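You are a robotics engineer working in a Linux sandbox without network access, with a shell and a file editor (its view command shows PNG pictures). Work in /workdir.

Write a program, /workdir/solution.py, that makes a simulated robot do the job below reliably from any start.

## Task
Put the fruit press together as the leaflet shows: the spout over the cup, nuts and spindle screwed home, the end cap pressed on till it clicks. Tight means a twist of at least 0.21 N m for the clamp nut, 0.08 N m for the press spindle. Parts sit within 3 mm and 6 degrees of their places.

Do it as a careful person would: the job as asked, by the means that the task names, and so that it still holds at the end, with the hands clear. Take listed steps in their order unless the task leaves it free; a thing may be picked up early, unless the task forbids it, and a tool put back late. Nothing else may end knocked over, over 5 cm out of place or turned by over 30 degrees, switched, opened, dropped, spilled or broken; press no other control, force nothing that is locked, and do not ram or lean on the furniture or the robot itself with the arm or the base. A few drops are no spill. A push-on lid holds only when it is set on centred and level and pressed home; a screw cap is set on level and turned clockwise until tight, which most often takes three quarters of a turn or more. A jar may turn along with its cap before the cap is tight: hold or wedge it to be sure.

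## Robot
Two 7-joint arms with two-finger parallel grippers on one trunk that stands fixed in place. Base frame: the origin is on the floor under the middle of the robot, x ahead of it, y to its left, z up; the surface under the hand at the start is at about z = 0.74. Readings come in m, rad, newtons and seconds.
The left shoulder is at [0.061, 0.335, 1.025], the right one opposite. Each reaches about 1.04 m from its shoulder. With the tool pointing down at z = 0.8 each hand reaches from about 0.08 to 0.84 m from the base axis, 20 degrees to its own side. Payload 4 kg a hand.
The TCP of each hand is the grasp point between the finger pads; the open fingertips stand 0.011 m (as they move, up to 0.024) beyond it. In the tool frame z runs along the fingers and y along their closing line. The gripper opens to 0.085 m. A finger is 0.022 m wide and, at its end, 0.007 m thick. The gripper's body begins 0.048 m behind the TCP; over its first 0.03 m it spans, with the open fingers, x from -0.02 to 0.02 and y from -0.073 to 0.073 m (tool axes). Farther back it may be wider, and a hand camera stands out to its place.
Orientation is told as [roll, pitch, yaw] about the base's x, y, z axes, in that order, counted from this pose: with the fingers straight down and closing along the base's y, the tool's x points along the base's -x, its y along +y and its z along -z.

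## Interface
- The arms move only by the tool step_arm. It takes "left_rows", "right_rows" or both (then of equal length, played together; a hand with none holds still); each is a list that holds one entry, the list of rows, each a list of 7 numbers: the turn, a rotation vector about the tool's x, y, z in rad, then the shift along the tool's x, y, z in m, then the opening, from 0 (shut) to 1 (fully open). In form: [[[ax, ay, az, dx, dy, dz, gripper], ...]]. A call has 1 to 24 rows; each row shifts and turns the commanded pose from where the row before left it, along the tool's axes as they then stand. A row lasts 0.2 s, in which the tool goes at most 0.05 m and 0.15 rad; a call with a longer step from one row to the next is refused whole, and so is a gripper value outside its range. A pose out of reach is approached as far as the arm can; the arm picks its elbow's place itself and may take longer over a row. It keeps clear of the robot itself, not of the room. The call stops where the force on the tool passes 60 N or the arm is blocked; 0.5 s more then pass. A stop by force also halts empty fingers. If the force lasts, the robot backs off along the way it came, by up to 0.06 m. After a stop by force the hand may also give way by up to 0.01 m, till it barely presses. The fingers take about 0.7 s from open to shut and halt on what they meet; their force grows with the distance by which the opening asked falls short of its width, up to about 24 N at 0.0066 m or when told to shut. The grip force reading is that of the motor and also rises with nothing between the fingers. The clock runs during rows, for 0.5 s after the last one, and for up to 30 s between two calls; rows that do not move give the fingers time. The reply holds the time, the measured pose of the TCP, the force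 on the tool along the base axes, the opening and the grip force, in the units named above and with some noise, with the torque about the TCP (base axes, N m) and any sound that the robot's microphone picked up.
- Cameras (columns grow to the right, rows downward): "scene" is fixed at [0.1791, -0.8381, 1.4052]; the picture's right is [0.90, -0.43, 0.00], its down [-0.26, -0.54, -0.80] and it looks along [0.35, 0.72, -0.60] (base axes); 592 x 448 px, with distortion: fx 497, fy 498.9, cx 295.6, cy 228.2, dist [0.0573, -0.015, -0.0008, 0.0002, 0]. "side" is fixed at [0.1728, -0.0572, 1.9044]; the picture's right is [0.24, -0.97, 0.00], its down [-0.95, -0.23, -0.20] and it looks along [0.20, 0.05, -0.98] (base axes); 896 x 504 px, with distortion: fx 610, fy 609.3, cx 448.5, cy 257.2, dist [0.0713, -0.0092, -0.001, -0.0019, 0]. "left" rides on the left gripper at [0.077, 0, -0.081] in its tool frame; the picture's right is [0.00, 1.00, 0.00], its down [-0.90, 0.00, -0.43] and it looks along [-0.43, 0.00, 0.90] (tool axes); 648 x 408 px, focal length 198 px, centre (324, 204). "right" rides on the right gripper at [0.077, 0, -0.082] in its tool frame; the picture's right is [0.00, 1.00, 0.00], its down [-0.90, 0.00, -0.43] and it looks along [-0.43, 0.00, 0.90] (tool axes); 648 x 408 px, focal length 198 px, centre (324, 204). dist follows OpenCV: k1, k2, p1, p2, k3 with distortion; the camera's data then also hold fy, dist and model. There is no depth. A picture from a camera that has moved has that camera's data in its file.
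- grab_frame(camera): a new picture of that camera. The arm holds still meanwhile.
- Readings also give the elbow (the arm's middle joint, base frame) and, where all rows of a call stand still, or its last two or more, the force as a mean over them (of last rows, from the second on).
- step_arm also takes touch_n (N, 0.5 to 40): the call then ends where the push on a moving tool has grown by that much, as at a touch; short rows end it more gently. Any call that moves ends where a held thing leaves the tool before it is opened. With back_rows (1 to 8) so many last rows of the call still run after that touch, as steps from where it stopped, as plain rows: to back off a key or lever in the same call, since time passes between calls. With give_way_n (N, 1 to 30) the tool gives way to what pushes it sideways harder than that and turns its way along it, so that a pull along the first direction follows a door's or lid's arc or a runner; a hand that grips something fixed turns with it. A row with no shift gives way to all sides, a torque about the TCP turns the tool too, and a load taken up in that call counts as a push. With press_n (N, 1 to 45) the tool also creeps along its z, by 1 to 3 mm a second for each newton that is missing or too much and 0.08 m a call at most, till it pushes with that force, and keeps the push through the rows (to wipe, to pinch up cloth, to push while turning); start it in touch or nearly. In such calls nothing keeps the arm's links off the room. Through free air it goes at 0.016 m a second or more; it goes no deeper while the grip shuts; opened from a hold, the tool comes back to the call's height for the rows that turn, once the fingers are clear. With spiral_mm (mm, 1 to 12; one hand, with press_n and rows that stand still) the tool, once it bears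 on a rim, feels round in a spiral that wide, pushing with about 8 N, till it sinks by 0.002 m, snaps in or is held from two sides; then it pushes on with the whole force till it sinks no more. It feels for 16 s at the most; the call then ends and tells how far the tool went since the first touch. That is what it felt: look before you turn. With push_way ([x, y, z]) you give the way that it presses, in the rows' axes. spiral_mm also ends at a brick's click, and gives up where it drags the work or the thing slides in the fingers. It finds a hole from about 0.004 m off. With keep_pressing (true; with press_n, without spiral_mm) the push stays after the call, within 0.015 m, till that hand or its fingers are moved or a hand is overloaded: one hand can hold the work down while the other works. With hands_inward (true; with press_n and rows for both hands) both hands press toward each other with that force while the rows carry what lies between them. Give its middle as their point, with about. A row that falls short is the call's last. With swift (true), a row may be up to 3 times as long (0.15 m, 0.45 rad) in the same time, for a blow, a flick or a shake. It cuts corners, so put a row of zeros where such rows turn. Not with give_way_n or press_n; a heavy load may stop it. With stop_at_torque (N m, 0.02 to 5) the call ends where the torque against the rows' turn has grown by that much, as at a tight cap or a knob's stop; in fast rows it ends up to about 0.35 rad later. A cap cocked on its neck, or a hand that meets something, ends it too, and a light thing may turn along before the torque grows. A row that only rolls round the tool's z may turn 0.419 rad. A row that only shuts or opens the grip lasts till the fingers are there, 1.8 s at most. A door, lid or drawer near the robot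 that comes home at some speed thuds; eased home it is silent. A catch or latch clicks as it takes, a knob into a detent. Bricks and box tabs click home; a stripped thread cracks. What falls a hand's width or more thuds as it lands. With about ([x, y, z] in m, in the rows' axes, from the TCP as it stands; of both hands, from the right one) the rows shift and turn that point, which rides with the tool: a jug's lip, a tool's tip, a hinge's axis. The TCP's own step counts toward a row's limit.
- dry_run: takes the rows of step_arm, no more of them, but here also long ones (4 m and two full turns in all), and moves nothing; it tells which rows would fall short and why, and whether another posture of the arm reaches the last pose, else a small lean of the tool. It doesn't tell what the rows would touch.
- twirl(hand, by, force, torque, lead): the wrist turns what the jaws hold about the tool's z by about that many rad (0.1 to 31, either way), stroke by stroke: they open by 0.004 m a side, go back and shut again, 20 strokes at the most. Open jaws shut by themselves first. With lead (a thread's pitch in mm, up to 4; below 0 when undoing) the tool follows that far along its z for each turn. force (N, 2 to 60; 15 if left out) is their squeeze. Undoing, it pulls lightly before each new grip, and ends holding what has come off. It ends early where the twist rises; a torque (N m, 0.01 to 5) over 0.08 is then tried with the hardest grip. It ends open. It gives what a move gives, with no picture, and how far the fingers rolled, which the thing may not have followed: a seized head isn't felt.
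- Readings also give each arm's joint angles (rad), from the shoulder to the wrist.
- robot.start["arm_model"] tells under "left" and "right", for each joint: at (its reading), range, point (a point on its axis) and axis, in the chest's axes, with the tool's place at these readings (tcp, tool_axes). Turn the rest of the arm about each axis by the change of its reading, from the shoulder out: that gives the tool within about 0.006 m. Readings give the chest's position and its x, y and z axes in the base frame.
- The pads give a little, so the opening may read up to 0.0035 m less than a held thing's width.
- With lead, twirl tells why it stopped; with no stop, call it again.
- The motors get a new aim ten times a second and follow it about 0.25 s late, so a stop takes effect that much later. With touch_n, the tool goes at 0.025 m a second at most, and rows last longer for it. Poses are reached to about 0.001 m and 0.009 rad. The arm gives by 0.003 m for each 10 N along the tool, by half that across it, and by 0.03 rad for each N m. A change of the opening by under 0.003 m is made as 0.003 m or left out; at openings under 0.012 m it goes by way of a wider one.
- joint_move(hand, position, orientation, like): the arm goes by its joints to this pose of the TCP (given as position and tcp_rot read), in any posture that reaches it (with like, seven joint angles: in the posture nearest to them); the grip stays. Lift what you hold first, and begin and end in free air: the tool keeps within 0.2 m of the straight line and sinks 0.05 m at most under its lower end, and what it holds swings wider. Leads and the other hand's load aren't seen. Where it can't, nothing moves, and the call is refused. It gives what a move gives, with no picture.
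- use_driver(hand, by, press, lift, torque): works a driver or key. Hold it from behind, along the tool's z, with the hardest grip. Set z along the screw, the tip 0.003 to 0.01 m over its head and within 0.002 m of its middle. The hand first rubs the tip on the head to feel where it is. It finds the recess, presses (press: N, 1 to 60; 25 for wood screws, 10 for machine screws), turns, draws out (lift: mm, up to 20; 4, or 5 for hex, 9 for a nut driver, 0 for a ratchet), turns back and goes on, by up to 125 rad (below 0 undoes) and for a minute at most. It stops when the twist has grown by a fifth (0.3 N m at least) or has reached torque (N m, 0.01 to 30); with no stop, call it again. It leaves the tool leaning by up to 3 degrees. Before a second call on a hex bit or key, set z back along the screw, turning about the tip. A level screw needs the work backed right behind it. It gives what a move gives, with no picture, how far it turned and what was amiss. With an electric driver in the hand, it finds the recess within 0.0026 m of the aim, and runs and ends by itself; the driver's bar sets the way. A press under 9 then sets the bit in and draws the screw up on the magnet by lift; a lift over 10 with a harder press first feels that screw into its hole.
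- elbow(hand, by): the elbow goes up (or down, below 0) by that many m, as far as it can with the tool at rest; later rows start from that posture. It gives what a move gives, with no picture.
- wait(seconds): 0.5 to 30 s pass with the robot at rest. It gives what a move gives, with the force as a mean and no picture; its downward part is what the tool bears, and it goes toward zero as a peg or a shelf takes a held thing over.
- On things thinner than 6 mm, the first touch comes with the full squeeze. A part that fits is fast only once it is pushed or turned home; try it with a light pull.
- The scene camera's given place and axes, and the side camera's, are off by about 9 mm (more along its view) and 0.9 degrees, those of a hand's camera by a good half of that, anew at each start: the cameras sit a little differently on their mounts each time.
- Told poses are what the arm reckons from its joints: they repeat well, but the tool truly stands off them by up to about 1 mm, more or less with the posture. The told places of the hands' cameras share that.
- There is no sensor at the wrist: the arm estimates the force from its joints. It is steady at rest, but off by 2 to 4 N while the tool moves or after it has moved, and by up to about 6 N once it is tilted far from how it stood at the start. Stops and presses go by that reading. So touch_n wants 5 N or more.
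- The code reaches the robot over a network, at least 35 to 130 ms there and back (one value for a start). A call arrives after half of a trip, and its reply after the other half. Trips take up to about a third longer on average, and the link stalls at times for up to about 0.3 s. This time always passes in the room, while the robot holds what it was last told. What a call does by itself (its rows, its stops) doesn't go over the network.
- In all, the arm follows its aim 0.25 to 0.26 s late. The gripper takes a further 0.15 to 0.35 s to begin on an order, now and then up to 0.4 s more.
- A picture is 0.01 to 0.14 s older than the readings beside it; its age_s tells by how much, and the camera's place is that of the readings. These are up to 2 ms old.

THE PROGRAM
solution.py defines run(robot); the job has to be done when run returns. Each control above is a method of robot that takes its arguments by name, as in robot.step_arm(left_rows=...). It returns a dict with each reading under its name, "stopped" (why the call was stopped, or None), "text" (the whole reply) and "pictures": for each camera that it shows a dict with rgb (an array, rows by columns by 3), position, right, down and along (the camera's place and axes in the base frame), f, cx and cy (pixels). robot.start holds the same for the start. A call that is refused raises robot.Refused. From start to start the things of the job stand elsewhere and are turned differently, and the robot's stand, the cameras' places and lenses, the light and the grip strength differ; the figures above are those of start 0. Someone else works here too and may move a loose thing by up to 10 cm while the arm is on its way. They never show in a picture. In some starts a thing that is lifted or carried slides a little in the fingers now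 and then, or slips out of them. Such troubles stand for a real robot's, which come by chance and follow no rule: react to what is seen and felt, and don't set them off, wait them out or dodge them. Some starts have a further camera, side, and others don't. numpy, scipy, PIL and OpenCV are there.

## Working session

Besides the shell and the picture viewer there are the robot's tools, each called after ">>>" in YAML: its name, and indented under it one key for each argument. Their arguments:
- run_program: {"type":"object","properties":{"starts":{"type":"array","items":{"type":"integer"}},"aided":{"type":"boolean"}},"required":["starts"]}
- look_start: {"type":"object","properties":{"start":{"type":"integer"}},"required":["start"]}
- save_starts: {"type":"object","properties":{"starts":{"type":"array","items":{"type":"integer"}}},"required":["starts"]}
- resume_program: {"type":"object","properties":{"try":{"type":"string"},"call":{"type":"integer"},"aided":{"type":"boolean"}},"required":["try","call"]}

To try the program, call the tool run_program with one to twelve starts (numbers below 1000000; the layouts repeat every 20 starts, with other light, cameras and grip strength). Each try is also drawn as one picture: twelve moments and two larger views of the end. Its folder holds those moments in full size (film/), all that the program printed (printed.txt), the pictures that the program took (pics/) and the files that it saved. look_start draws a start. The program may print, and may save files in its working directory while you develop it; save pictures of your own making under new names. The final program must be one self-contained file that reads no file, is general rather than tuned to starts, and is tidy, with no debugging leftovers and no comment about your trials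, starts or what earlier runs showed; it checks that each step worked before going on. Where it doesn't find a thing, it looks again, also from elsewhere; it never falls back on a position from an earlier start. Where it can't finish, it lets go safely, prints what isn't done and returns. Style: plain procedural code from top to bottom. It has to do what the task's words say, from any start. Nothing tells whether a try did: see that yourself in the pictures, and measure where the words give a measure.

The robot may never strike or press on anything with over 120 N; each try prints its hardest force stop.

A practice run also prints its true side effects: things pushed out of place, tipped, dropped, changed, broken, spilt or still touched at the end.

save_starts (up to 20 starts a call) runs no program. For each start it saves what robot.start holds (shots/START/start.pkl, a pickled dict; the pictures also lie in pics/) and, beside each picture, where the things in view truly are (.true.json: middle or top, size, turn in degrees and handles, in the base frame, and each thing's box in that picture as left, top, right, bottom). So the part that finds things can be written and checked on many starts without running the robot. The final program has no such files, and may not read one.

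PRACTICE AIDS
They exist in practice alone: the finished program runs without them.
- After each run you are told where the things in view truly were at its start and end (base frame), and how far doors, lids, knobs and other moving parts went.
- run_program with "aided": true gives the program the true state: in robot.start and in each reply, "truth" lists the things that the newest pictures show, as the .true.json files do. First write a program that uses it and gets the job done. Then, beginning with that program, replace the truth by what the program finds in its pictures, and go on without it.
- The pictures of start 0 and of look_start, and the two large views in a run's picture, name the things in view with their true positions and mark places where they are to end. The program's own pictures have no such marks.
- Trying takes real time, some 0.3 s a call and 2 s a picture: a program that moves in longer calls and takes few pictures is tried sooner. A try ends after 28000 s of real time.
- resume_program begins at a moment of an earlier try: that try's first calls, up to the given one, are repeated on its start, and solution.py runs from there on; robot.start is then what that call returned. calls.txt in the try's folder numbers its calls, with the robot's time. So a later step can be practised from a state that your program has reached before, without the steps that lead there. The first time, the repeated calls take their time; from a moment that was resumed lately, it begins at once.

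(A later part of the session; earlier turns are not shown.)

View /workdir/runs/034_start4/film.png

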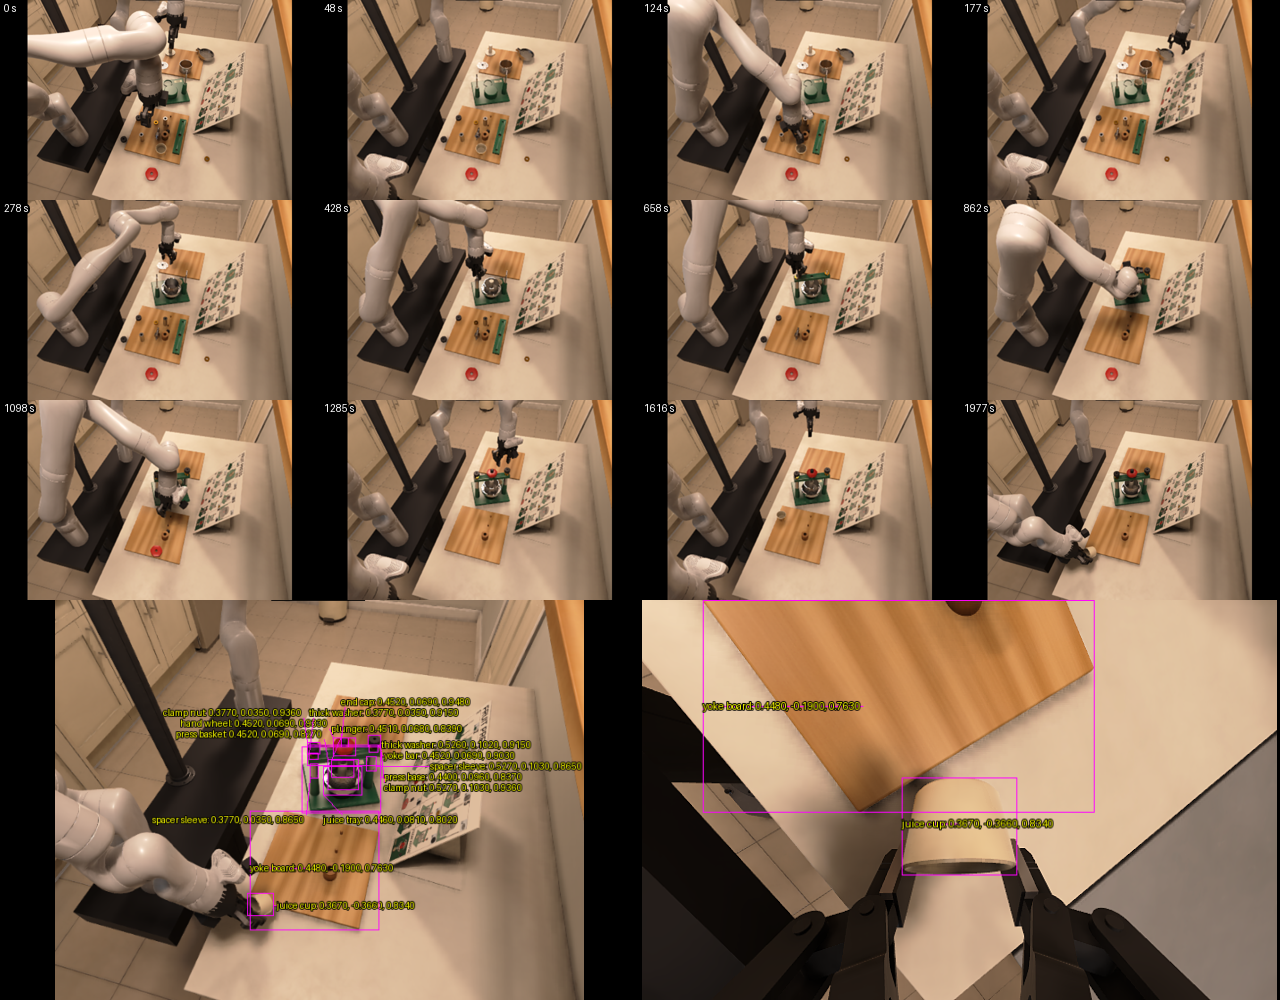

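```bash
cd /workdir; wc -l src/*.py; cat src/80_handle.py src/90_main.py
```

```text
  119 src/00_head.py
   96 src/10_arm.py
  109 src/20_pictures.py
   80 src/30_calibrate.py
  236 src/40_shapes.py
  337 src/50_search.py
  337 src/60_plan.py
  283 src/70_look.py
  201 src/80_handle.py
  237 src/90_main.py
 2035 total


# ---------------------------------------------------------------- taking and placing

def way_out(part):
    """The level shift that takes a cup out from under the tray and its spout; none for any other part or place."""
    outward = (part.p - S.base.p) * [1, 1, 0]
    covered = part.kind == "cup" and is_mounted("tray") and part.p[2] < S.table + 0.025
    return covered * max(0, PAST_SPOUT - norm(outward)) * unit(outward)


def lift(hand):
    at = S.aim[hand]
    if S.held and way_out(carried(at, S.held)).any():
        raised = shifted(at, 0.004 * UP)
        at = shifted(raised, way_out(carried(at, S.held)))
        go(hand, raised, at, step=0.004, within=0.004)
    play(hand, line(at, shifted(at, 0.012 * UP), 0.006))
    go(hand, at_height(at, max(at.p[2] + 0.015, safe_height(hand, at, obstacles()))), step=0.025, within=0.004)


def take(move, part, views):
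    """Go down round the part, looking at it on the way, and shut the fingers on it."""
    hand, grip = move.hand, move.grip
    part.p, part.R = move.part.p, move.part.R
    S.jaw[hand] = move.opening
    hover = at_height(move.at, safe_height(hand, move.at, obstacles(), 0.016))
    travel(hand, hover)
    views = [view for view in views if view.hand == hand] + [look(hand)]
    track(part, views)
    at = tool_for(hand, part, grip.held)
    go(hand, at_height(at, hover.p[2]))
    short = feel_down(hand, at, 0.005, near=0.002)
    go(hand, S.aim[hand] if short > 0.002 else at)
    track(part, views[-1:] + [look(hand)])
    error = relative(measured(hand), part).p - grip.held.p
    if short > 0.002:
        tips = measured(hand).p + corners_of(hand_boxes(move.opening)[:2])[:, 1::2].mean(1) @ at.R.T
        S.bumps.append(tips + 0.002 * UP)
        raise Trouble(f"something is in the way of the fingers beside the {part.kind}")
    if abs(error[0]) > 0.004 or abs(error[1]) > 0.005:
        raise Trouble(f"the {part.kind} is not between the fingers")
    set_jaw(hand, grip.width - 0.006 if part.kind == "cup" else 0)
    if abs(jaw_width(hand) + 0.001 - grip.width) > 0.0045:
        set_jaw(hand, move.opening)
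        lose(part, f"the fingers did not shut on the {part.kind} as they should")
    S.loose.remove(part)
    S.held, S.grip, S.origin = part_at(part.kind, grip.held.p + error * [1, 0, 0.5], grip.held.R), grip, part
    S.hold_view = None
    check_hold(hand)


def check_hold(hand):
    """Make sure that the fingers still hold the part, and look at it. Returns the picture."""
    if jaw_width(hand) < S.jaw[hand] + 0.001:
        part, S.held = carried(measured(hand), S.held), None
        S.lost[part.kind] = part
        raise Trouble(f"the {part.kind} has slipped out of the fingers")
    if jaw_width(hand) < S.grip.width - 0.008:
        lay_down(hand, f"the {S.held.kind} has slid nearly out of the fingers")
    return track_held(hand)


def let_go(hand):
    """Open the fingers and rise clear. Returns where the part was let go."""
    part, S.held = carried(measured(hand), S.held), None
    set_jaw(hand, max(S.grip.width + (0.005 if part.kind == "strainer" else 0.011), 0.019))
    S.loose.append(part)
    lift(hand)
    return part


def set_down(hand, goal):
    """Put the held part down on the table."""
    place = carried(goal.at, S.grip.held)
    travel(hand, shifted(tool_for(hand, place, S.held), 0.02 * UP))
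    check_hold(hand)
    at = tool_for(hand, place, S.held)
    go(hand, shifted(at, 0.012 * UP))
    if feel_down(hand, shifted(at, -0.005 * UP), 0.002) > 0.012:
        S.bumps.append(skin_of(carried(measured(hand), S.held)))
        raise Trouble(f"there is no room to set the {S.held.kind} down")
    part = let_go(hand)
    S.lost[part.kind] = part
    flat = laid_flat(part, [tilt_of(goal.part)])[0]
    part.p, part.R = flat.p, flat.R


def lay_down(hand, why):
    """Lower the held part onto a free spot till it touches, however it hangs, and leave it to be searched for."""
    S.held.p = S.held.p + [0, 0, 0.03]
    points, options = obstacles(), []
    for room, spot in free_spots(S.held.shape.radius, points):
        at = pose(spot + UP * (tip_reach(0) + 0.002), easy_yaw(hand, spot))
        options.append((strain(hand, at, 0.12) - 60 * room + 3 * norm(spot - S.aim[hand].p), at))
    at = min(options, key=lambda option: option[0], default=(0, tool_for(hand, S.origin, S.grip.held)))[1]
    travel(hand, at_height(at, safe_height(hand, at, points)))
    feel_down(hand, at, 0.004)
    lose(let_go(hand), why)


def line_up(hand, goal):
    """Bring the held part over its seat, by pictures of it and of the press. Returns the tool's pose at the seat."""
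    place = relative(S.base, carried(goal.at, S.grip.held))
    aside = way_out(goal.part)
    travel(hand, shifted(tool_for(hand, carried(S.base, place), S.held), goal.above * UP + aside))
    for _ in range(3):
        view = check_hold(hand)
        track_press([view])
        at = tool_for(hand, carried(S.base, place), S.held)
        hover, now = shifted(at, goal.above * UP + aside), measured(hand)
        go(hand, hover, step=0.01, within=0.0008)
        if norm(now.p - hover.p) < 0.003 and norm(now.R - hover.R).max() < 0.03:
            break
    for part in [part for part in S.mounted if part.kind == "washer" and norm(part.p - place.p) < 0.02]:
        check_mounted(part, [view])
    if aside.any():
        # Find the height of the seat's rim by touch, and pass between it and the spout.
        height = at.p[2] + max(0.003, feel_down(hand, shifted(at, aside), 0.002)) + 0.001
        go(hand, at_height(shifted(at, aside), height), at_height(at, height), step=0.004)
    return at


def push(hand, force, rows, **options):
    """Press straight down with this force while these rows run."""
    return play(hand, rows, press_n=force, push_way=(-S.aim[hand].R[2]).tolist(), **options)


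def lower(hand, at, step):
    """Lower the held part onto its seat, feeling for the way in if it lands on a rim. Returns the height left."""
    beyond = 0.004
    left = feel_down(hand, shifted(at, -beyond * UP), 0.0025) - beyond
    if left > (step.entry + step.rest) / 2 + 0.002:
        push(hand, 8, [S.aim[hand]] * 3, spiral_mm=4)
        left = feel_down(hand, at_height(S.aim[hand], at.p[2] - beyond), 0.0025) - beyond
    return left


def screw_home(hand, at, step):
    """Turn the nut or spindle clockwise till it takes its torque. Returns whether it did."""
    for _ in range(6):
        reply = command("twirl", hand=hand, by=16, force=15, torque=step.torque, lead=step.pitch)
        S.aim[hand], S.jaw[hand] = measured(hand), jaw_width(hand)
        if "rose to the torque asked for" in (reply["stopped"] or ""):
            return True
        if S.aim[hand].p[2] < at.p[2] - 0.002:
            break
    return False


def turn_onto_hexagon(hand, at):
    """Turn the wheel under a light push till it drops over the spindle's hexagon."""
    for _ in range(14):
        now = S.aim[hand]
        if now.p[2] < at.p[2] + 0.008:
            feel_down(hand, at_height(now, at.p[2] - 0.004), 0.002)
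            return True
        turned_on = pose(now.p, now.yaw - 0.1, now.lean)
        push(hand, 6, [turned_on] * 3)
    return False


def press_cap(hand, cap):
    """Push the cap down with the shut fingertips till it clicks. Returns whether it did."""
    top = pose(cap.p + UP * (cap.shape.height + tip_reach(0)), S.aim[hand].yaw)
    set_jaw(hand, 0)
    go(hand, shifted(top, 0.01 * UP), step=0.01, within=0.0008)
    feel_down(hand, shifted(top, -0.006 * UP), 0.002)
    for force in (20, 32, 45):
        if not S.clicked:
            push(hand, force, [S.aim[hand]] * 6)
    if not S.clicked:
        play(hand, line(S.aim[hand], shifted(S.aim[hand], -0.003 * UP), 0.0005))
    lift(hand)
    set_jaw(hand, 0.03)
    return S.clicked


def check_seat(hand, part, seat):
    """Look whether the part sits in its place. If it does it counts as mounted, if not as loose."""
    S.loose.remove(part)
    S.mounted.append(relative(S.base, part))
    try:
        views = look_round(hand, part.p + UP * part.shape.height, TWO_SIDES, 0.06, S.aim[hand].yaw)
        track_press(views)
    finally:
        S.mounted.pop()
        S.loose.append(part)
    for view in views:
        view.blockers = press_parts(S.base)
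    place, keyed = carried(S.base, seat), part.kind in KEYED
    ways = [part_at(part.kind, place.p + UP * rise, spin(yaw_of(part.R)))
            for rise in np.arange(0, max(0, part.p[2] - place.p[2]) + 0.003, 0.006)]
    found = max((fit(way, views, [0.3, 0.3, 0.3, 0.1, 0.1, 0.1 * keyed], reach)
                 for way in ways for reach in (1.5 * MM, 3 * MM)), key=score_of)
    if found.score < 0.5 * LOOKS[part.kind][0]:
        lose(part, f"the {part.kind} is not on the press")
    part.p, part.R = found.p, found.R
    miss, turned_by = found.p - place.p, keyed * wrap(yaw_of(found.R) - yaw_of(place.R), PI)
    return (norm(miss[:2]) < (0.003 if part.kind == "cup" else 0.0045) and abs(miss[2]) < 0.0026
            and tilt_of(found) < 0.08 and abs(turned_by) < 0.08)


# ---------------------------------------------------------------- the job

def leaflet_step(kind, places, entry, rest=0, pitch=0, torque=0):
    """places: where the part's foot ends, in the base's frame; entry: how far above that it meets the press;
    rest: how far above it comes to rest before it is screwed, turned or pressed home. All in millimetres."""
    return Record(kind=kind, places=np.array(places) * MM, entry=entry * MM, rest=rest * MM, pitch=pitch, torque=torque)


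def on_rods(height):
    return [(82, 0, height), (-82, 0, height)]


STEPS = [
    leaflet_step("cup", [(0, -93, 15)], 3),
    leaflet_step("tray", [(0, 0, 48)], 7),
    leaflet_step("basket", [(0, 0, 60)], 16),
    leaflet_step("strainer", [(0, 0, 60)], 55),
    leaflet_step("plunger", [(0, 0, 64)], 51),
    *[leaflet_step("sleeve", on_rods(95), 100)] * 2,
    leaflet_step("yoke", [(0, 0, 155)], 40),
    *[leaflet_step("washer", on_rods(171), 24)] * 2,
    *[leaflet_step("nut", on_rods(179), 16, rest=7.5, pitch=1.25, torque=0.33)] * 2,
    leaflet_step("spindle", [(0, 0, 136)], 35, rest=16, pitch=4, torque=0.15),
    leaflet_step("wheel", [(0, 0, 187)], 22, rest=12),
    leaflet_step("cap", [(0, 0, 199)], 10, rest=2),
]


def steps_left():
    """The steps whose parts are not on the press, in the leaflet's order."""
    steps = list(STEPS)
    for part in S.mounted:
        steps.remove(next(step for step in steps if step.kind == part.kind))
    return steps


def open_seats(step):
    """The places of this step that are still empty, as goals for a move."""
    goals = []
    for place in step.places:
        if step.kind in ("strainer", "plunger"):
            # The basket has some play, so aim halfway between its middle and that of the press.
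            place = place + next(part.p for part in S.mounted if part.kind == "basket") * [0.5, 0.5, 0]
        if not any(part.kind == step.kind and norm(part.p - place) < 0.02 for part in S.mounted):
            seat = part_at(step.kind, place, np.eye(3))
            goals.append(Record(seat=seat, part=carried(S.base, seat), above=step.entry + 0.015, cost=0))
    return goals


def engaged(part, step):
    """The empty seat that this part is already on its way into, if any."""
    return [goal for goal in open_seats(step) if tilt_of(part) < 0.12 and norm((part.p - goal.part.p)[:2]) < 0.0024
            and part.p[2] < goal.part.p[2] + (step.entry + step.rest) / 2]


def reachable(hand, at, above):
    """Whether the arm can come down to this pose from so far above. If not, plans will shun the pose."""
    if in_reach(hand, shifted(at, UP * above), at):
        return True
    S.failed.append((hand, at, 20))
    return False


def choose_move(part, step):
    """Plan the next move of this part, and make sure that the arm can reach both its ends."""
    for _ in range(8):
        move = plan_move(part, engaged(part, step) or open_seats(step))
        if move.cost == np.inf:
            break
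        use(move.hand)
        if reachable(move.hand, move.at, 0.06) & reachable(move.hand, move.goal.at, move.goal.above):
            S.move = move
            return move
    S.bumps, S.failed = [], []
    lose(part, f"no way to take the {part.kind} was found")


def look_closely(part, step):
    """Pictures of a part from round about, by the hand that is likely to take it."""
    top = middle_of(part) + UP * part.shape.height / 2
    if astray(part.kind):
        hand = nearer_hand(top)
        use(hand)
        return look_round(hand, top, ALL_SIDES, 0.07)
    move = choose_move(part, step)
    return look_round(move.hand, top, TWO_SIDES if tilt_of(part) < 0.05 else ALL_SIDES, 0.07, move.at.yaw)


def attempt():
    """Take one part of the first open step a stage further. Returns True once it is mounted."""
    step = steps_left()[0]
    if not loose_parts(step.kind):
        search(step.kind, open_seats(step))
    if not loose_parts(step.kind):
        raise Trouble(f"no {step.kind} is to be seen")
    part = max(loose_parts(step.kind), key=lambda part: part.p[2] - tilt_of(part) / 10)
    views = look_closely(part, step)
    track(part, views, settle)
    move = choose_move(part, step)
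    hand, goal = move.hand, move.goal
    under_way = engaged(part, step)
    take(move, part, views)
    if under_way:
        at = at_height(S.aim[hand], S.aim[hand].p[2] - part.p[2] + under_way[0].part.p[2])
    else:
        lift(hand)
        if not goal.seat:
            set_down(hand, goal)
            return False
        at = line_up(hand, goal)
        S.clicked = False
    if lower(hand, at, step) > (step.entry + step.rest) / 2 + 0.002:
        raise Trouble(f"the {step.kind} does not go in")
    if step.torque:
        fast = norm(at.lean) < 0.1 and screw_home(hand, at, step)
    else:
        fast = step.kind != "wheel" or turn_onto_hexagon(hand, at)
    part = let_go(hand)
    if step.kind == "cap":
        fast = press_cap(hand, part)
    if not (check_seat(hand, part, goal.seat) and fast):
        return False
    S.loose.remove(part)
    S.mounted.append(relative(S.base, part) if part.kind == "basket" else goal.seat)
    print(f"the {part.kind} is in place")
    return True


def last_look():
    """Look whether the cup, which nothing holds in its seat, still stands under the spout."""
    before_cup = S.base.p + S.base.R @ [0, -0.14, 0.05]
    hand = nearer_hand(before_cup)
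    use(hand)
    views = look_round(hand, before_cup, TWO_SIDES, 0.1)
    track_press(views)
    for part in [part for part in S.mounted if part.kind == "cup"]:
        check_mounted(part, views)
    return True


def withdraw(hand):
    """Bring the hand up and clear. A part that is caught is let go; an arm that has fallen short goes home."""
    try:
        lift(hand)
    except Trouble:
        if S.held and not S.fell_short:
            let_go(hand)
    if S.fell_short:
        at = S.aim[hand]
        ways = [viewpoint(hand, pose([at.p[0], at.p[1] + SIDE[hand] * aside, home_of(hand).p[2]], yaw), obstacles())
                for aside in (0, 0.1, 0.2) for yaw in (at.yaw, easy_yaw(hand, at.p))]
        go(hand, next((way for way in ways if in_reach(hand, way)), ways[-1]), step=0.02, within=0.04)
        unfold(hand)
        S.fell_short = False


def put_aside(hand):
    """Set the held part down in a free place, if possible so that it rests as planned."""
    check_hold(hand)
    points = obstacles()
    spots = stopovers(S.origin, hand, [hand], points)
    for _ in range(6):
        goal = best_place(hand, S.grip, spots, points)
        if goal.cost < np.inf and reachable(hand, goal.at, goal.above):
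            return set_down(hand, goal)
    lay_down(hand, f"the {S.held.kind} has been laid aside")


def recover():
    """After a trouble, get back to a state in which the hand is clear and empty and the press's place is known."""
    hand = S.hand
    S.aim[hand] = measured(hand)
    if not S.base:
        return
    if S.move:
        S.failed += [(hand, S.move.at, 2), (hand, S.move.goal.at, 2)]
        S.move = None
    withdraw(hand)
    if S.held:
        put_aside(hand)
    if S.base_moved:
        search_press(hand)


def persist(action, tries):
    """Repeat an action till it reports success, and recover from each trouble. Returns whether it succeeded."""
    for _ in range(tries):
        try:
            if S.troubled:
                recover()
            S.troubled, S.move = False, None
            if action():
                return True
        except Trouble as trouble:
            print(trouble)
            S.troubled = True
    return False


def clear_hands():
    for hand in (S.hand, *SIDE):
        park(hand)
    return True


def build():
    """Work through the steps; one whose part has left its place is open again and is done anew."""
    for _ in range(len(STEPS) + 4):
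        S.searches = 0
        if not persist(attempt, 14):
            return
        if not steps_left():
            persist(last_look, 3)
        if not steps_left():
            return


def run(robot):
    S.robot, S.reading, S.table = robot, robot.start, 0.74
    S.aim = {hand: measured(hand) for hand in SIDE}
    S.jaw = {hand: 0.085 for hand in SIDE}
    S.seat = {hand: np.zeros(6) for hand in SIDE}
    S.surveys = {hand: 0 for hand in SIDE}
    S.boards, S.fixtures, S.loose, S.mounted, S.bumps, S.failed = [], [], [], [], [], []
    S.lost = {}  # for each kind of part that has gone astray, where it was last
    S.searches = 0  # how often the part of this step has been searched for in a row
    S.base = S.held = S.move = None
    S.base_moved = S.fell_short = S.troubled = S.clicked = False
    S.hand = "right"
    if persist(study_table, 3):
        build()
    if not persist(clear_hands, 5):
        print("The hands could not be taken clear.")
    if steps_left():
        print("Not done:", ", ".join(step.kind for step in steps_left()))
```

```bash
cd /workdir; cat src/00_head.py src/10_arm.py; cat tools/ed.py tools/b.sh
```

```text
"""Put the fruit press together as the leaflet shows.

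Both hand cameras are calibrated from a survey of the table. Every part is found by fitting a
small edge model to several pictures, is looked at again just before it is taken, is checked in
the hand, is set down by touch and is checked in its place before the next step begins.
Lengths are in metres, except in the part models, which are written in millimetres.
"""
import itertools

import cv2
import numpy as np
from scipy.optimize import least_squares
from scipy.spatial import cKDTree
from scipy.spatial.transform import Rotation

PI = np.pi
MM = 0.001
UP = np.array([0.0, 0.0, 1.0])
SIDE = {"left": 1, "right": -1}
TOOL_DOWN = np.diag([-1.0, 1.0, -1.0])
SHOULDER = {hand: np.array([0.06, side * 0.333, 1.025]) for hand, side in SIDE.items()}
UPPER_ARM, FOREARM, WRIST_TO_TCP = 0.421, 0.314, 0.309
LEAST_REACH, MOST_REACH = 0.26, 0.717  # from the shoulder to the wrist
BOARD_THICKNESS, BOARD_SIDE = 0.010, 0.28
PLATE_THICKNESS, PLATE_MIDDLE, PLATE_SIDES = 0.015, np.array([0, -0.03]), np.array([0.21, 0.19])  # of the press base
YOKE_TOP = 0.171  # above the table, once the yoke is mounted
PAST_SPOUT = 0.117  # how far from the press's axis the cup can rise past the tray's spout
LEAFLET_HEIGHT = 0.31
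SHELF_HEIGHT = 0.645  # from the table to the wall shelf, which begins over the middle of the leaflet
HEADROOM = 0.08  # to be kept between that shelf and the forearm's axis

# The hand camera as it is meant to sit on the tool; its true seat is found in calibrate().
CAMERA_PLACE = np.array([0.077, 0.0, -0.082])
CAMERA_AXES = np.array([[0, -0.90245, -0.4308], [1, 0, 0], [0, -0.4308, 0.90245]])

PLAN_SIZE, PLAN_FOCUS = 660, 260  # pixels of a picture redrawn as seen from straight above

TABLE_PATCH = np.array([(0.12, -0.72), (0.84, 0.76)])  # the part of the room that a survey covers
CELL, LAYER, LAYERS = 1.5 * MM, 2.5 * MM, 34  # the grid on which the table is searched


class Record:
    """A plain bundle of named values."""

    def __init__(self, **values):
        self.__dict__.update(values)


class Trouble(Exception):
    """A step did not work out; the caller may look again and retry."""


S = Record()  # what the program knows of the robot and the table


# ---------------------------------------------------------------- geometry

def turn(vector):
    return cv2.Rodrigues(np.array(vector, float))[0]


def spin(angle):
    return turn([0, 0, angle])


def norm(v):
    return np.linalg.norm(v, axis=-1)


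def unit(v):
    return v / (norm(v)[..., None] + 1e-12)


def wrap(angle, period=2 * PI):
    return (angle + period / 2) % period - period / 2


def heading(angle):
    angle = np.asarray(angle, float)
    return np.stack([np.cos(angle), np.sin(angle), 0 * angle], -1)


def lean_of(axis):
    """The level rotation vector that tips the vertical onto this axis."""
    hinge = np.array([-axis[1], axis[0], 0])
    if norm(hinge) < 1e-9:
        return np.array([0.0 if axis[2] > 0 else PI, 0.0, 0.0])
    return unit(hinge) * np.arctan2(norm(hinge), axis[2])


def yaw_of(axes):
    """The turn about the vertical that is left once the lean of the z axis is taken out."""
    level = turn(-lean_of(axes[:, 2])) @ axes
    return np.arctan2(level[1, 0], level[0, 0])


def pose(p, yaw, lean=(0, 0, 0)):
    """A tool pose. The yaw is not wrapped, so it also tells how far the wrist is wound."""
    lean = np.array(lean, float)
    return Record(p=np.array(p, float), yaw=float(yaw), lean=lean, R=turn(lean) @ spin(yaw) @ TOOL_DOWN)


def pose_from(p, axes, near_yaw):
    upright = axes @ TOOL_DOWN
    return pose(p, near_yaw + wrap(yaw_of(upright) - near_yaw), lean_of(upright[:, 2]))


def shifted(at, by):
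    return pose(at.p + by, at.yaw, at.lean)


def at_height(at, height):
    return pose([*at.p[:2], height], at.yaw, at.lean)


def between(a, b, share):
    return pose(a.p + share * (b.p - a.p), a.yaw + share * (b.yaw - a.yaw), a.lean + share * (b.lean - a.lean))


# ---------------------------------------------------------------- moving the arms

def command(name, **arguments):
    try:
        reply = getattr(S.robot, name)(**arguments)
    except S.robot.Refused as refusal:
        raise Trouble(f"{name} was refused: {refusal}")
    if "left_position" in reply:
        S.reading = reply
    S.clicked |= "snap" in str(reply.get("heard"))
    return reply


def measured(hand):
    axes = Rotation.from_euler("xyz", S.reading[hand + "_tcp_rot"]).as_matrix() @ TOOL_DOWN
    wound = SIDE[hand] * (2.4 - S.reading[hand + "_joint angles"][6])
    return pose_from(S.reading[hand + "_position"], axes, wound)


def jaw_width(hand):
    return S.reading[hand + "_gripper_width"]


def tip_reach(width):
    """How far the fingertips stand beyond the TCP at this opening."""
    return np.sqrt(0.05715 ** 2 - (width / 2 - 0.0049) ** 2) - 0.0325


def row(hand, a, b):
    rotation = Rotation.from_matrix(a.R.T @ b.R).as_rotvec()
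    return [float(x) for x in (*rotation, *(a.R.T @ (b.p - a.p)), S.jaw[hand] / 0.085)]


def play(hand, poses, **options):
    """Send one row for each pose. Returns the last reply."""
    for first in range(0, len(poses), 24):
        chunk = [S.aim[hand]] + poses[first:first + 24]
        rows = [row(hand, a, b) for a, b in zip(chunk, chunk[1:])]
        reply = command("step_arm", **{hand + "_rows": [rows]}, **options)
        now, goal = measured(hand), chunk[-1]
        astray = norm(now.p - goal.p) > 0.008 or norm(now.R - goal.R).max() > 0.04
        S.aim[hand] = now if reply["stopped"] or astray or "press_n" in options else goal
        if reply["stopped"] or astray:
            break
    return reply


def line(a, b, step):
    angle = abs(b.yaw - a.yaw) + norm(b.lean - a.lean)
    count = int(max(1, np.ceil(norm(b.p - a.p) / step), np.ceil(angle / 0.14)))
    return [between(a, b, (i + 1) / count) for i in range(count)]


def go(hand, *goals, step=0.045, within=0.0016):
    """Move through free air by way of these poses and come to rest at the last."""
    for most in (0.04, 0.012, 0.006):
        corners = [S.aim[hand], *goals]
        poses = [q for a, b in zip(corners, corners[1:]) for q in line(a, b, step)]
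        reply = play(hand, poses + poses[-1:])
        now, goals = measured(hand), goals[-1:]
        miss = max(norm(now.p - goals[0].p), 0.06 * norm(now.R - goals[0].R).max() - 0.0005)
        if reply["stopped"] or (miss > within and norm(reply[hand + "_ft_force"]) > 14):
            raise Trouble(f"the {hand} hand has met something ({reply['stopped'] or 'it feels a push'})")
        if miss > most:
            S.fell_short = True
            raise Trouble(f"the {hand} arm fell short of its goal")
        if miss < within:
            return
        S.aim[hand] = now


def feel_down(hand, goal, step, near=0.005):
    """Go down to this pose, but stop at a touch; one that is not near it is tried again. Returns the height left."""
    for attempt in range(3):
        before = measured(hand).p[2] - goal.p[2]
        touched = play(hand, line(S.aim[hand], goal, step), touch_n=6)["stopped"]
        left = measured(hand).p[2] - goal.p[2]
        if not touched:
            return left if left > 0.004 else 0
        if left < near or (attempt and left > before - 0.002):
            break
        go(hand, shifted(S.aim[hand], 0.001 * UP), within=0.004)
    return left


def in_reach(hand, *goals):
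    """Whether the arm can go by way of these poses from where it is."""
    corners = [S.aim[hand], *goals]
    poses = corners[:1] + [between(a, b, (i + 1) / 6) for a, b in zip(corners, corners[1:]) for i in range(6)]
    rows = [row(hand, a, b) for a, b in zip(poses, poses[1:])]
    return "every row is in reach" in S.robot.dry_run(**{hand + "_rows": [rows]})["text"].lower()


def set_jaw(hand, width):
    S.jaw[hand] = float(np.clip(width, 0, 0.085))
    return play(hand, [S.aim[hand]] * 3)
def sub(p,a,b,n=1):
    p='/workdir/src/'+[f for f in __import__('os').listdir('/workdir/src') if f.startswith(str(p))][0]
    s=open(p).read(); assert s.count(a)>=1,(p,a); assert n==0 or s.count(a)==n,(p,a,s.count(a)); open(p,'w').write(s.replace(a,b))
def between(p,a,b,new):
    p='/workdir/src/'+[f for f in __import__('os').listdir('/workdir/src') if f.startswith(str(p))][0]
    s=open(p).read(); i=s.index(a); j=s.index(b,i) if b else len(s); open(p,'w').write(s[:i]+new+s[j:])
#!/bin/bash
# b.sh [state file]: dev build
cd /workdir; cat src/*.py tools/dev.py > solution.py
[ -n "$1" ] && echo "_RESUME = '/workdir/runs/$1'" >> solution.py
python -m pyflakes solution.py 2>/dev/null | head; python -c "import ast;ast.parse(open('solution.py').read())"
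```

```bash
cd /workdir; cat src/60_plan.py
```

```text
# ---------------------------------------------------------------- keeping clear

def press_parts(base):
    return [base] + [carried(base, part) for part in S.mounted]


def obstacles(*ignored):
    """The highest known point over each small cell of the table."""
    things = S.boards + S.fixtures + S.loose + [part for part in press_parts(S.base) if part.kind not in ignored]
    points = np.vstack([skin_of(thing) for thing in things if thing not in ignored] + [S.leaflet] + S.bumps)
    points = points[np.argsort(-points[:, 2])]
    return points[np.unique(np.round(points[:, :2] / 0.003) @ [10000, 1], return_index=True)[1]]


def rise_needed(at, boxes, points):
    """How far these boxes, borne by a tool at this pose, must rise to be above everything; below 0 if they are."""
    corners = at.p + corners_of(boxes).reshape(-1, 3) @ at.R.T
    rise = (floor_under(corners) - corners[:, 2]).max()
    low, high = corners.min(0) + (rise + 1e-4) * UP, corners.max(0) + UP
    local = (points[np.all((points > low) & (points < high), 1)] - at.p) @ at.R
    upward = np.where(abs(at.R[2]) < 1e-6, 1e-6, at.R[2])
    for box in boxes:
        ends = (local - box[:, None]) / upward
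        enter, leave = ends.min(0).max(1), ends.max(0).min(1)
        rise = leave[leave > enter].max(initial=rise)
    return rise


def room_beside(at, widths, points):
    """The gap, up to 12 mm, that the hand keeps to all sides on its way down to this pose; None if it hits."""
    boxes, room = np.vstack([hand_boxes(width) for width in widths]), None
    for gap in np.array([0, 1.5, 3, 5, 8, 12]) * MM:
        raised = shifted(at, UP * gap * np.sin(norm(at.lean)))
        if rise_needed(raised, boxes + gap * np.array([[-1, -1, 0], [1, 1, 0]]), points) > 0:
            break
        room = gap
    return room


def safe_height(hand, at, points, gap=0.012):
    """The least height at which the hand, in this attitude, and what it holds clear everything by the gap."""
    boxes = np.vstack([hand_boxes(S.jaw[hand]), hand_boxes(jaw_width(hand))[:2]])
    if S.held:
        skin = skin_of(S.held)
        boxes = np.vstack([boxes, [[skin.min(0), skin.max(0)]]])
    return at.p[2] + rise_needed(at, boxes + gap * np.array([[-1], [1]]), points)


def path_over(hand, corners, points):
    """A low path by way of these poses over all that is in the way, which rises and sinks straight at its ends."""
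    start, goal = corners[0], corners[-1]
    path = [start] + [at for a, b in zip(corners, corners[1:]) for at in line(a, b, 0.025)]
    heights = np.array([safe_height(hand, at, points) for at in path])
    if max(norm((at.p - start.p)[:2]) for at in corners) > 0.12:
        # A loose thing may have been moved since it was seen, so pass over the tallest one wherever it may be.
        tallest = max([middle_of(part)[2] + part.shape.height / 2 - S.table for part in S.loose], default=0)
        heights = np.maximum(heights, [safe_height(hand, at, points[:0]) + tallest - BOARD_THICKNESS for at in path])
    if not S.held:
        heights = np.maximum(heights, [at.p[2] for at in path])
    heights = np.max([heights, np.append(heights[1:], goal.p[2]), np.append(start.p[2], heights[:-1])], 0)
    heights = np.minimum(np.maximum.accumulate(heights), np.maximum.accumulate(heights[::-1])[::-1])
    return [at_height(at, height) for at, height in zip(path, heights)]


def travel(hand, goal):
    """Go to this pose: straight, or round in front of the leaflet where the shelf leaves no room to pass over it."""
    def room(path):
        return min(headroom(hand, at) for at in path)

    start, points = S.aim[hand], obstacles()
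    path = path_over(hand, [start, goal], points)
    if room(path) < HEADROOM:
        front = S.leaflet[:, 0].min() - 0.03
        corners = [pose([min(at.p[0], front), *at.p[1:]], at.yaw, at.lean) for at in (start, goal)]
        path = max(path, path_over(hand, [start, *corners, goal], points), key=room)
    if room(path) < min(HEADROOM, headroom(hand, start)) - 0.015:
        raise Trouble(f"the {hand} arm has no room under the shelf")
    go(hand, *path, goal)


def wrist_offset(hand, at):
    return at.p - WRIST_TO_TCP * at.R[:, 2] - SHOULDER[hand]


def forearm_way(hand, at):
    """The direction from the elbow to the wrist at this pose, with the elbow up."""
    offset = wrist_offset(hand, at)
    along = unit(offset)
    cosine = np.clip((norm(offset) ** 2 + FOREARM ** 2 - UPPER_ARM ** 2) / (2 * norm(offset) * FOREARM), -1, 1)
    return along * cosine - unit(UP - along * along[2]) * np.sqrt(1 - cosine ** 2)


def headroom(hand, at):
    """How far the forearm's axis is from the wall shelf at this pose."""
    forearm = at.p - WRIST_TO_TCP * at.R[:, 2] - np.linspace(0, FOREARM, 12)[:, None] * forearm_way(hand, at)
    edge = [S.leaflet[:, 0].mean() + 0.01, S.table + SHELF_HEIGHT]
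    return norm((edge - forearm[:, ::2]).clip(0)).min()


def wrist_angles(hand, at):
    """The bend of the wrist and the angle of the last joint at this pose."""
    offset, forearm = wrist_offset(hand, at), forearm_way(hand, at) @ turn(at.lean)
    outward = np.arctan2(offset[1], offset[0])
    outward += wrap(np.arctan2(forearm[1], forearm[0]) - outward, PI)
    return np.arccos(-forearm[2]), outward + SIDE[hand] * PI - at.yaw


def unwound(hand, at):
    """The same pose with its yaw counted so that the last joint is in its range."""
    twist = wrist_angles(hand, at)[1]
    return pose(at.p, at.yaw + twist - wrap(twist), at.lean)


def easy_yaw(hand, point):
    """The yaw at which the last joint is in the middle of its range, with the hand upright at this point."""
    return wrist_angles(hand, pose(point, 0))[1]


def nearer_hand(point):
    """The hand that gets over this point more easily."""
    return min(SIDE, key=lambda hand: abs(norm(wrist_offset(hand, pose(point, 0))) - 0.45))


def strain(hand, at, above):
    """A cost for how awkward this pose is for the arm, which also has to get so far above it."""
    nearest, farthest = sorted(norm(wrist_offset(hand, shifted(at, UP * height))) for height in (0, above))
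    bend, twist = wrist_angles(hand, at)
    if nearest < LEAST_REACH or farthest > MOST_REACH or bend > 1.9 or abs(twist) > 2.8:
        return np.inf
    tried = sum(cost for by, other, cost in S.failed
                if by == hand and norm(at.p - other.p) < 0.03 and norm(at.R - other.R).max() < 0.5)
    return (6 * norm(at.lean) ** 2 + 0.1 * twist ** 2 + 4 * max(0, 0.4 - bend) + tried
            + 30 * max(0, farthest - MOST_REACH + 0.045) + 30 * max(0, LEAST_REACH + 0.07 - nearest))


def viewpoint(hand, wanted, points):
    """The nearest pose to the one wanted that is clear of everything and well in reach."""
    for _ in range(40):
        at = at_height(wanted, max(wanted.p[2], safe_height(hand, wanted, points, 0.014)))
        offset = wrist_offset(hand, at)
        excess = norm(offset) - np.clip(norm(offset), LEAST_REACH + 0.03, MOST_REACH - 0.015)
        if headroom(hand, at) < HEADROOM:
            wanted = shifted(wanted, [-0.01, 0, 0])
        elif abs(excess) > MM:
            wanted = shifted(wanted, -np.clip(excess, -0.02, 0.02) * unit(offset * [1, 1, 0]))
        else:
            break
    return at


# ---------------------------------------------------------------- choosing a grip

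# In millimetres: the grip's distance from the axis, its height, how far the fingertips go past it, the width there.
# Further grips only serve to get a thing out of a tight place.
GRIPS = {
    "cup": [(0, 30, 14, 51)],
    "tray": [(54, 22, 7.5, 4)],
    "basket": [(39.8, 48, 10, 4.5)],
    "strainer": [(0, 14, 4, 14)],
    "plunger": [(0, 58, 10, 26)],
    "sleeve": [(0, 45, 8, 22)],
    "yoke": [(0, 8, 6, 34)],
    "washer": [(0, 4, 2.7, 24)],
    "nut": [(0, 12.5, 7.5, 31)],
    "spindle": [(0, 43, 6, 28), (0, 19, 6, 12), (0, 64, 6, 11)],
    "wheel": [(0, 6, 4, 55)],
    "cap": [(0, 8, 4, 18)],
}


def tool_for(hand, part, held):
    """The tool pose at which a part, lying so in the tool's frame, is at this place in the room."""
    axes = part.R @ held.R.T
    return unwound(hand, pose_from(part.p - axes @ held.p, axes, 0))


def grip_on(kind, number, wall, roll, pitch, shallow=0, aside=0):
    """A way to hold a part: turned about its axis by roll and tipped about the closing line by pitch."""
    radius, height, depth, width = np.array(GRIPS[kind][number]) * MM
    tool = Record(R=spin(roll) @ turn([0, pitch, 0]) @ TOOL_DOWN)
    tool.p = spin(roll) @ [0, wall * radius, height] + tool.R @ [aside, 0, depth - shallow - tip_reach(width)]
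    cost = 4 * shallow / depth + 8 * (shallow >= depth) + (abs(aside) / 0.006) ** 0.5 + abs(pitch) + 3 * number
    return Record(held=relative(tool, part_at(kind, [0, 0, 0], np.eye(3))), roll=roll, pitch=pitch, width=width,
                  number=number, style=(number, wall, pitch, shallow, aside, roll * (kind in KEYED)), cost=cost)


def grips_for(part, cramped):
    """All grips worth weighing; cramped, from 0 to 2, tells how little room there is.

    Slanting grips come in at 1. Till 2, a part that leans far is taken with the closing line level."""
    kind, hinge, tilt = part.kind, lean_of(part.R[:, 2]) @ part.R, tilt_of(part)
    first = 0 if kind in KEYED else np.arctan2(hinge[1], hinge[0]) - PI / 2
    stride = 12 if kind == "yoke" or np.sin(tilt) > 0.43 else 2 if cramped or tilt > 2 else 1
    rolls = np.array([-2, -1, 1, 2, 10, 11, 13, 14]) if cramped == 2 else np.arange(0, 24, stride)
    for number, (radius, _, depth, _) in enumerate(GRIPS[kind][:None if on_side(part) else 1]):
        for wall, roll in itertools.product((1, -1) if radius else (1,), first + rolls * PI / 12):
            if kind == "tray" and (wall * np.cos(roll) < -0.75 or abs(wrap(roll, PI / 3)) > 0.01):
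                continue  # the spout, or one of the lugs inside the wall, is there
            if cramped or tilt > 2 or (tilt > 0.3 and abs(np.sin(roll - first)) < 0.01):
                ways = itertools.product(np.arange(-11, 12) * PI / 12, (0, 2, 4, 6),
                                         (0,) if number else (0, -4, 4, -7, 7))
            elif kind == "yoke":
                ways = itertools.product((0, -0.3, 0.3), (0, 4), (0, -25, 25))
            else:
                ways = [(0, 0, 0), (0, 2, 0), (0, 6, 0), *itertools.product((-0.3, 0.3), (0, 3), (0,))]
            across = part.R[2] @ heading(roll)
            for pitch, shallow, aside in ways:
                downward = across * np.sin(pitch) + part.R[2, 2] * np.cos(pitch)
                if downward > 0.6 and shallow < depth + 1.5 * abs(np.sin(pitch)):
                    yield grip_on(kind, number, wall, roll, pitch, shallow * MM, aside * MM)


def cheapest(options, finish):
    """The best of these options; finish() adds the costs that are slow to work out, given what would be too much."""
    best = Record(cost=np.inf)
    for option in sorted(options, key=lambda option: option.cost):
        if option.cost >= best.cost:
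            break
        option.cost += finish(option, best.cost - option.cost)
        best = option if option.cost < best.cost else best
    return best


def crowding(at, widths, points):
    room = room_beside(at, widths, points)
    return np.inf if room is None else 6 / (room / MM + 1.5) - 6 / 13.5


def placings(goal, grip):
    """The ways in which a part in this grip may be turned at this goal, and by how much it is tipped in each.

    On the table a part may be let go tipped, if it falls back on its foot from there."""
    part, kind = goal.part, goal.part.kind
    if kind in KEYED and goal.seat:
        return [(part_at(kind, part.p, part.R @ spin(yaw)), 0) for yaw in ((0, PI) if kind == "yoke" else (0,))]
    most = 0 if goal.seat or kind in KEYED or on_side(part) else 0.62 * part.shape.topples_at
    stride, ways = 12 if on_side(part) else 1 if goal.seat else 2, []
    for tip in {0, np.clip(grip.pitch, -most, most)}:
        tipped = turn([0, -tip, 0]) @ spin(-grip.roll * (kind not in KEYED))
        foot = part.p - UP * (part.shape.skin @ tipped[2]).min()
        ways += [(part_at(kind, foot, part.R @ spin(k * PI / 12) @ tipped), abs(tip)) for k in range(0, 24, stride)]
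    return ways


def best_place(hand, grip, goals, points):
    """The best of these goals for a part in this grip, and the tool's pose there."""
    def finish(option, limit):
        drop = 0
        if not option.seat:
            drop = max(0, rise_needed(option.at, hand_boxes(grip.width), points[:0]) + 0.0005)
            option.at = shifted(option.at, UP * drop)
            if drop > 0.006 or room_at(skin_of(carried(option.at, grip.held))[::9], points).min() < 0.006:
                return np.inf
        return 600 * drop + crowding(option.at, [grip.width + 0.012], points)

    options = []
    for goal in goals:
        for place, tip in placings(goal, grip):
            at = tool_for(hand, place, grip.held)
            options.append(Record(seat=goal.seat, part=goal.part, at=at, above=goal.above,
                                  cost=goal.cost + 1.5 * tip + strain(hand, at, goal.above)))
    return cheapest(options, finish)


def room_at(spots, points):
    """How far each spot is from any thing, from a board's edge and from the rim of the table's known part."""
    hull = cv2.convexHull(np.vstack([footprint(thing) for thing in S.boards + [S.base]]))
    rims = [board.p + board.shape.points * MM @ board.R.T for board in S.boards]
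    taken = cKDTree(np.vstack(rims + [skin_of(S.base), points[points[:, 2] > floor_under(points) + 0.003]])[:, :2])
    return np.minimum(taken.query(spots[:, :2])[0], [cv2.pointPolygonTest(hull, spot, True) for spot in spots[:, :2]])


def free_spots(radius, points):
    """Well spread level places among the things on the table, each with the room that it leaves round this radius."""
    spots = np.mgrid[[slice(low, high, 0.015) for low, high in TABLE_PATCH.T] + [slice(0, 1)]].reshape(3, -1).T
    spots[:, 2] = floor_under(spots)
    rooms, chosen = np.minimum(room_at(spots, points) - radius, 0.04), []
    for n in np.argsort(-rooms, kind="stable")[:np.sum(rooms > min(0.008, 0.04 - radius))]:
        if all(norm(spots[n] - spot) > 0.05 for _, spot in chosen):
            chosen.append((rooms[n], spots[n]))
    return chosen


def stopovers(part, giver, takers, points):
    """Goals on the table where one hand can leave the part for another: upright, or else lying a handier way."""
    def ease(hand, spot):
        return strain(hand, pose(spot + 0.05 * UP, easy_yaw(hand, spot + 0.05 * UP)), 0.06)

    upright, lying = [], []
    for room, spot in free_spots(max(part.shape.radius, part.shape.height / 2), points):
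        taker = min(takers, key=lambda hand: ease(hand, spot))
        cost = 8 + 60 * (0.04 - room) + 3 * norm(spot - part.p) + ease(giver, spot) + ease(taker, spot)
        if part.kind != "spindle" and tilt_of(part) < 2.3:
            upright.append(Record(part=part_at(part.kind, spot, np.eye(3)), seat=None, above=0.04, cost=cost))
        if tilt_of(part) > 1.2:
            axis = spin(-SIDE[taker] * 0.9) @ unit((SHOULDER[taker] - spot) * [1, 1, 0])
            axes = np.stack([-UP, np.cross(UP, axis), axis], 1)
            place = part_at(part.kind, spot - axis * part.shape.height / 2 + UP * part.shape.radius, axes)
            lying.append(Record(part=place, seat=None, above=0.04, cost=cost + 12))
    return [goal for goals in (upright, lying) for goal in sorted(goals, key=lambda goal: goal.cost)[:6]]


def plan_move(part, seats):
    """Choose the hand, the grip and the goal for this part: one of the seats, or else a stopover on the table."""
    def finish(move, limit):
        grip, hand = move.grip, move.hand
        slanted = part.kind == "spindle" or (part.kind in ("sleeve", "yoke") and tilt_of(part) < 0.1
                                             and abs(grip.pitch) < 0.35)
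        goals = seats + spots[hand] if grip.number == 0 and (grip.pitch == 0 or slanted) else spots[hand]
        known = places.get((hand, grip.style))
        least = known.cost if known else min([goal.cost for goal in goals], default=np.inf)
        if least >= limit:
            return np.inf
        crowd, move.opening = min((crowding(move.at, [grip.width, grip.width + extra], points) + (0.021 - extra) * 100,
                                   grip.width + extra) for extra in (0.021, 0.011))
        if crowd + least >= limit:
            return np.inf
        move.goal = places[hand, grip.style] = known or best_place(hand, grip, goals, points)
        return crowd + move.goal.cost

    points, plain = obstacles(part, "basket"), grip_on(part.kind, 0, 1, 0, 0)
    takers = [hand for hand in SIDE if best_place(hand, plain, seats, points).cost < np.inf]
    spots, places = {hand: stopovers(part, hand, takers or SIDE, points) for hand in SIDE}, {}
    ways = [part]
    if part.kind in ("sleeve", "washer"):
        ways = [way for way in (part, end_for_end(part)) if tilt_of(way) < 2]
    for cramped in range(2 if part.kind in KEYED else 3):
        moves = [Record(hand=hand, part=way, grip=grip, at=tool_for(hand, way, grip.held))
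                 for way in ways for grip in grips_for(way, cramped) for hand in SIDE]
        for move in moves:
            move.cost = move.grip.cost + strain(move.hand, move.at, 0.06)
        best = cheapest(moves, finish)
        if best.cost < np.inf:
            break
    return best
```

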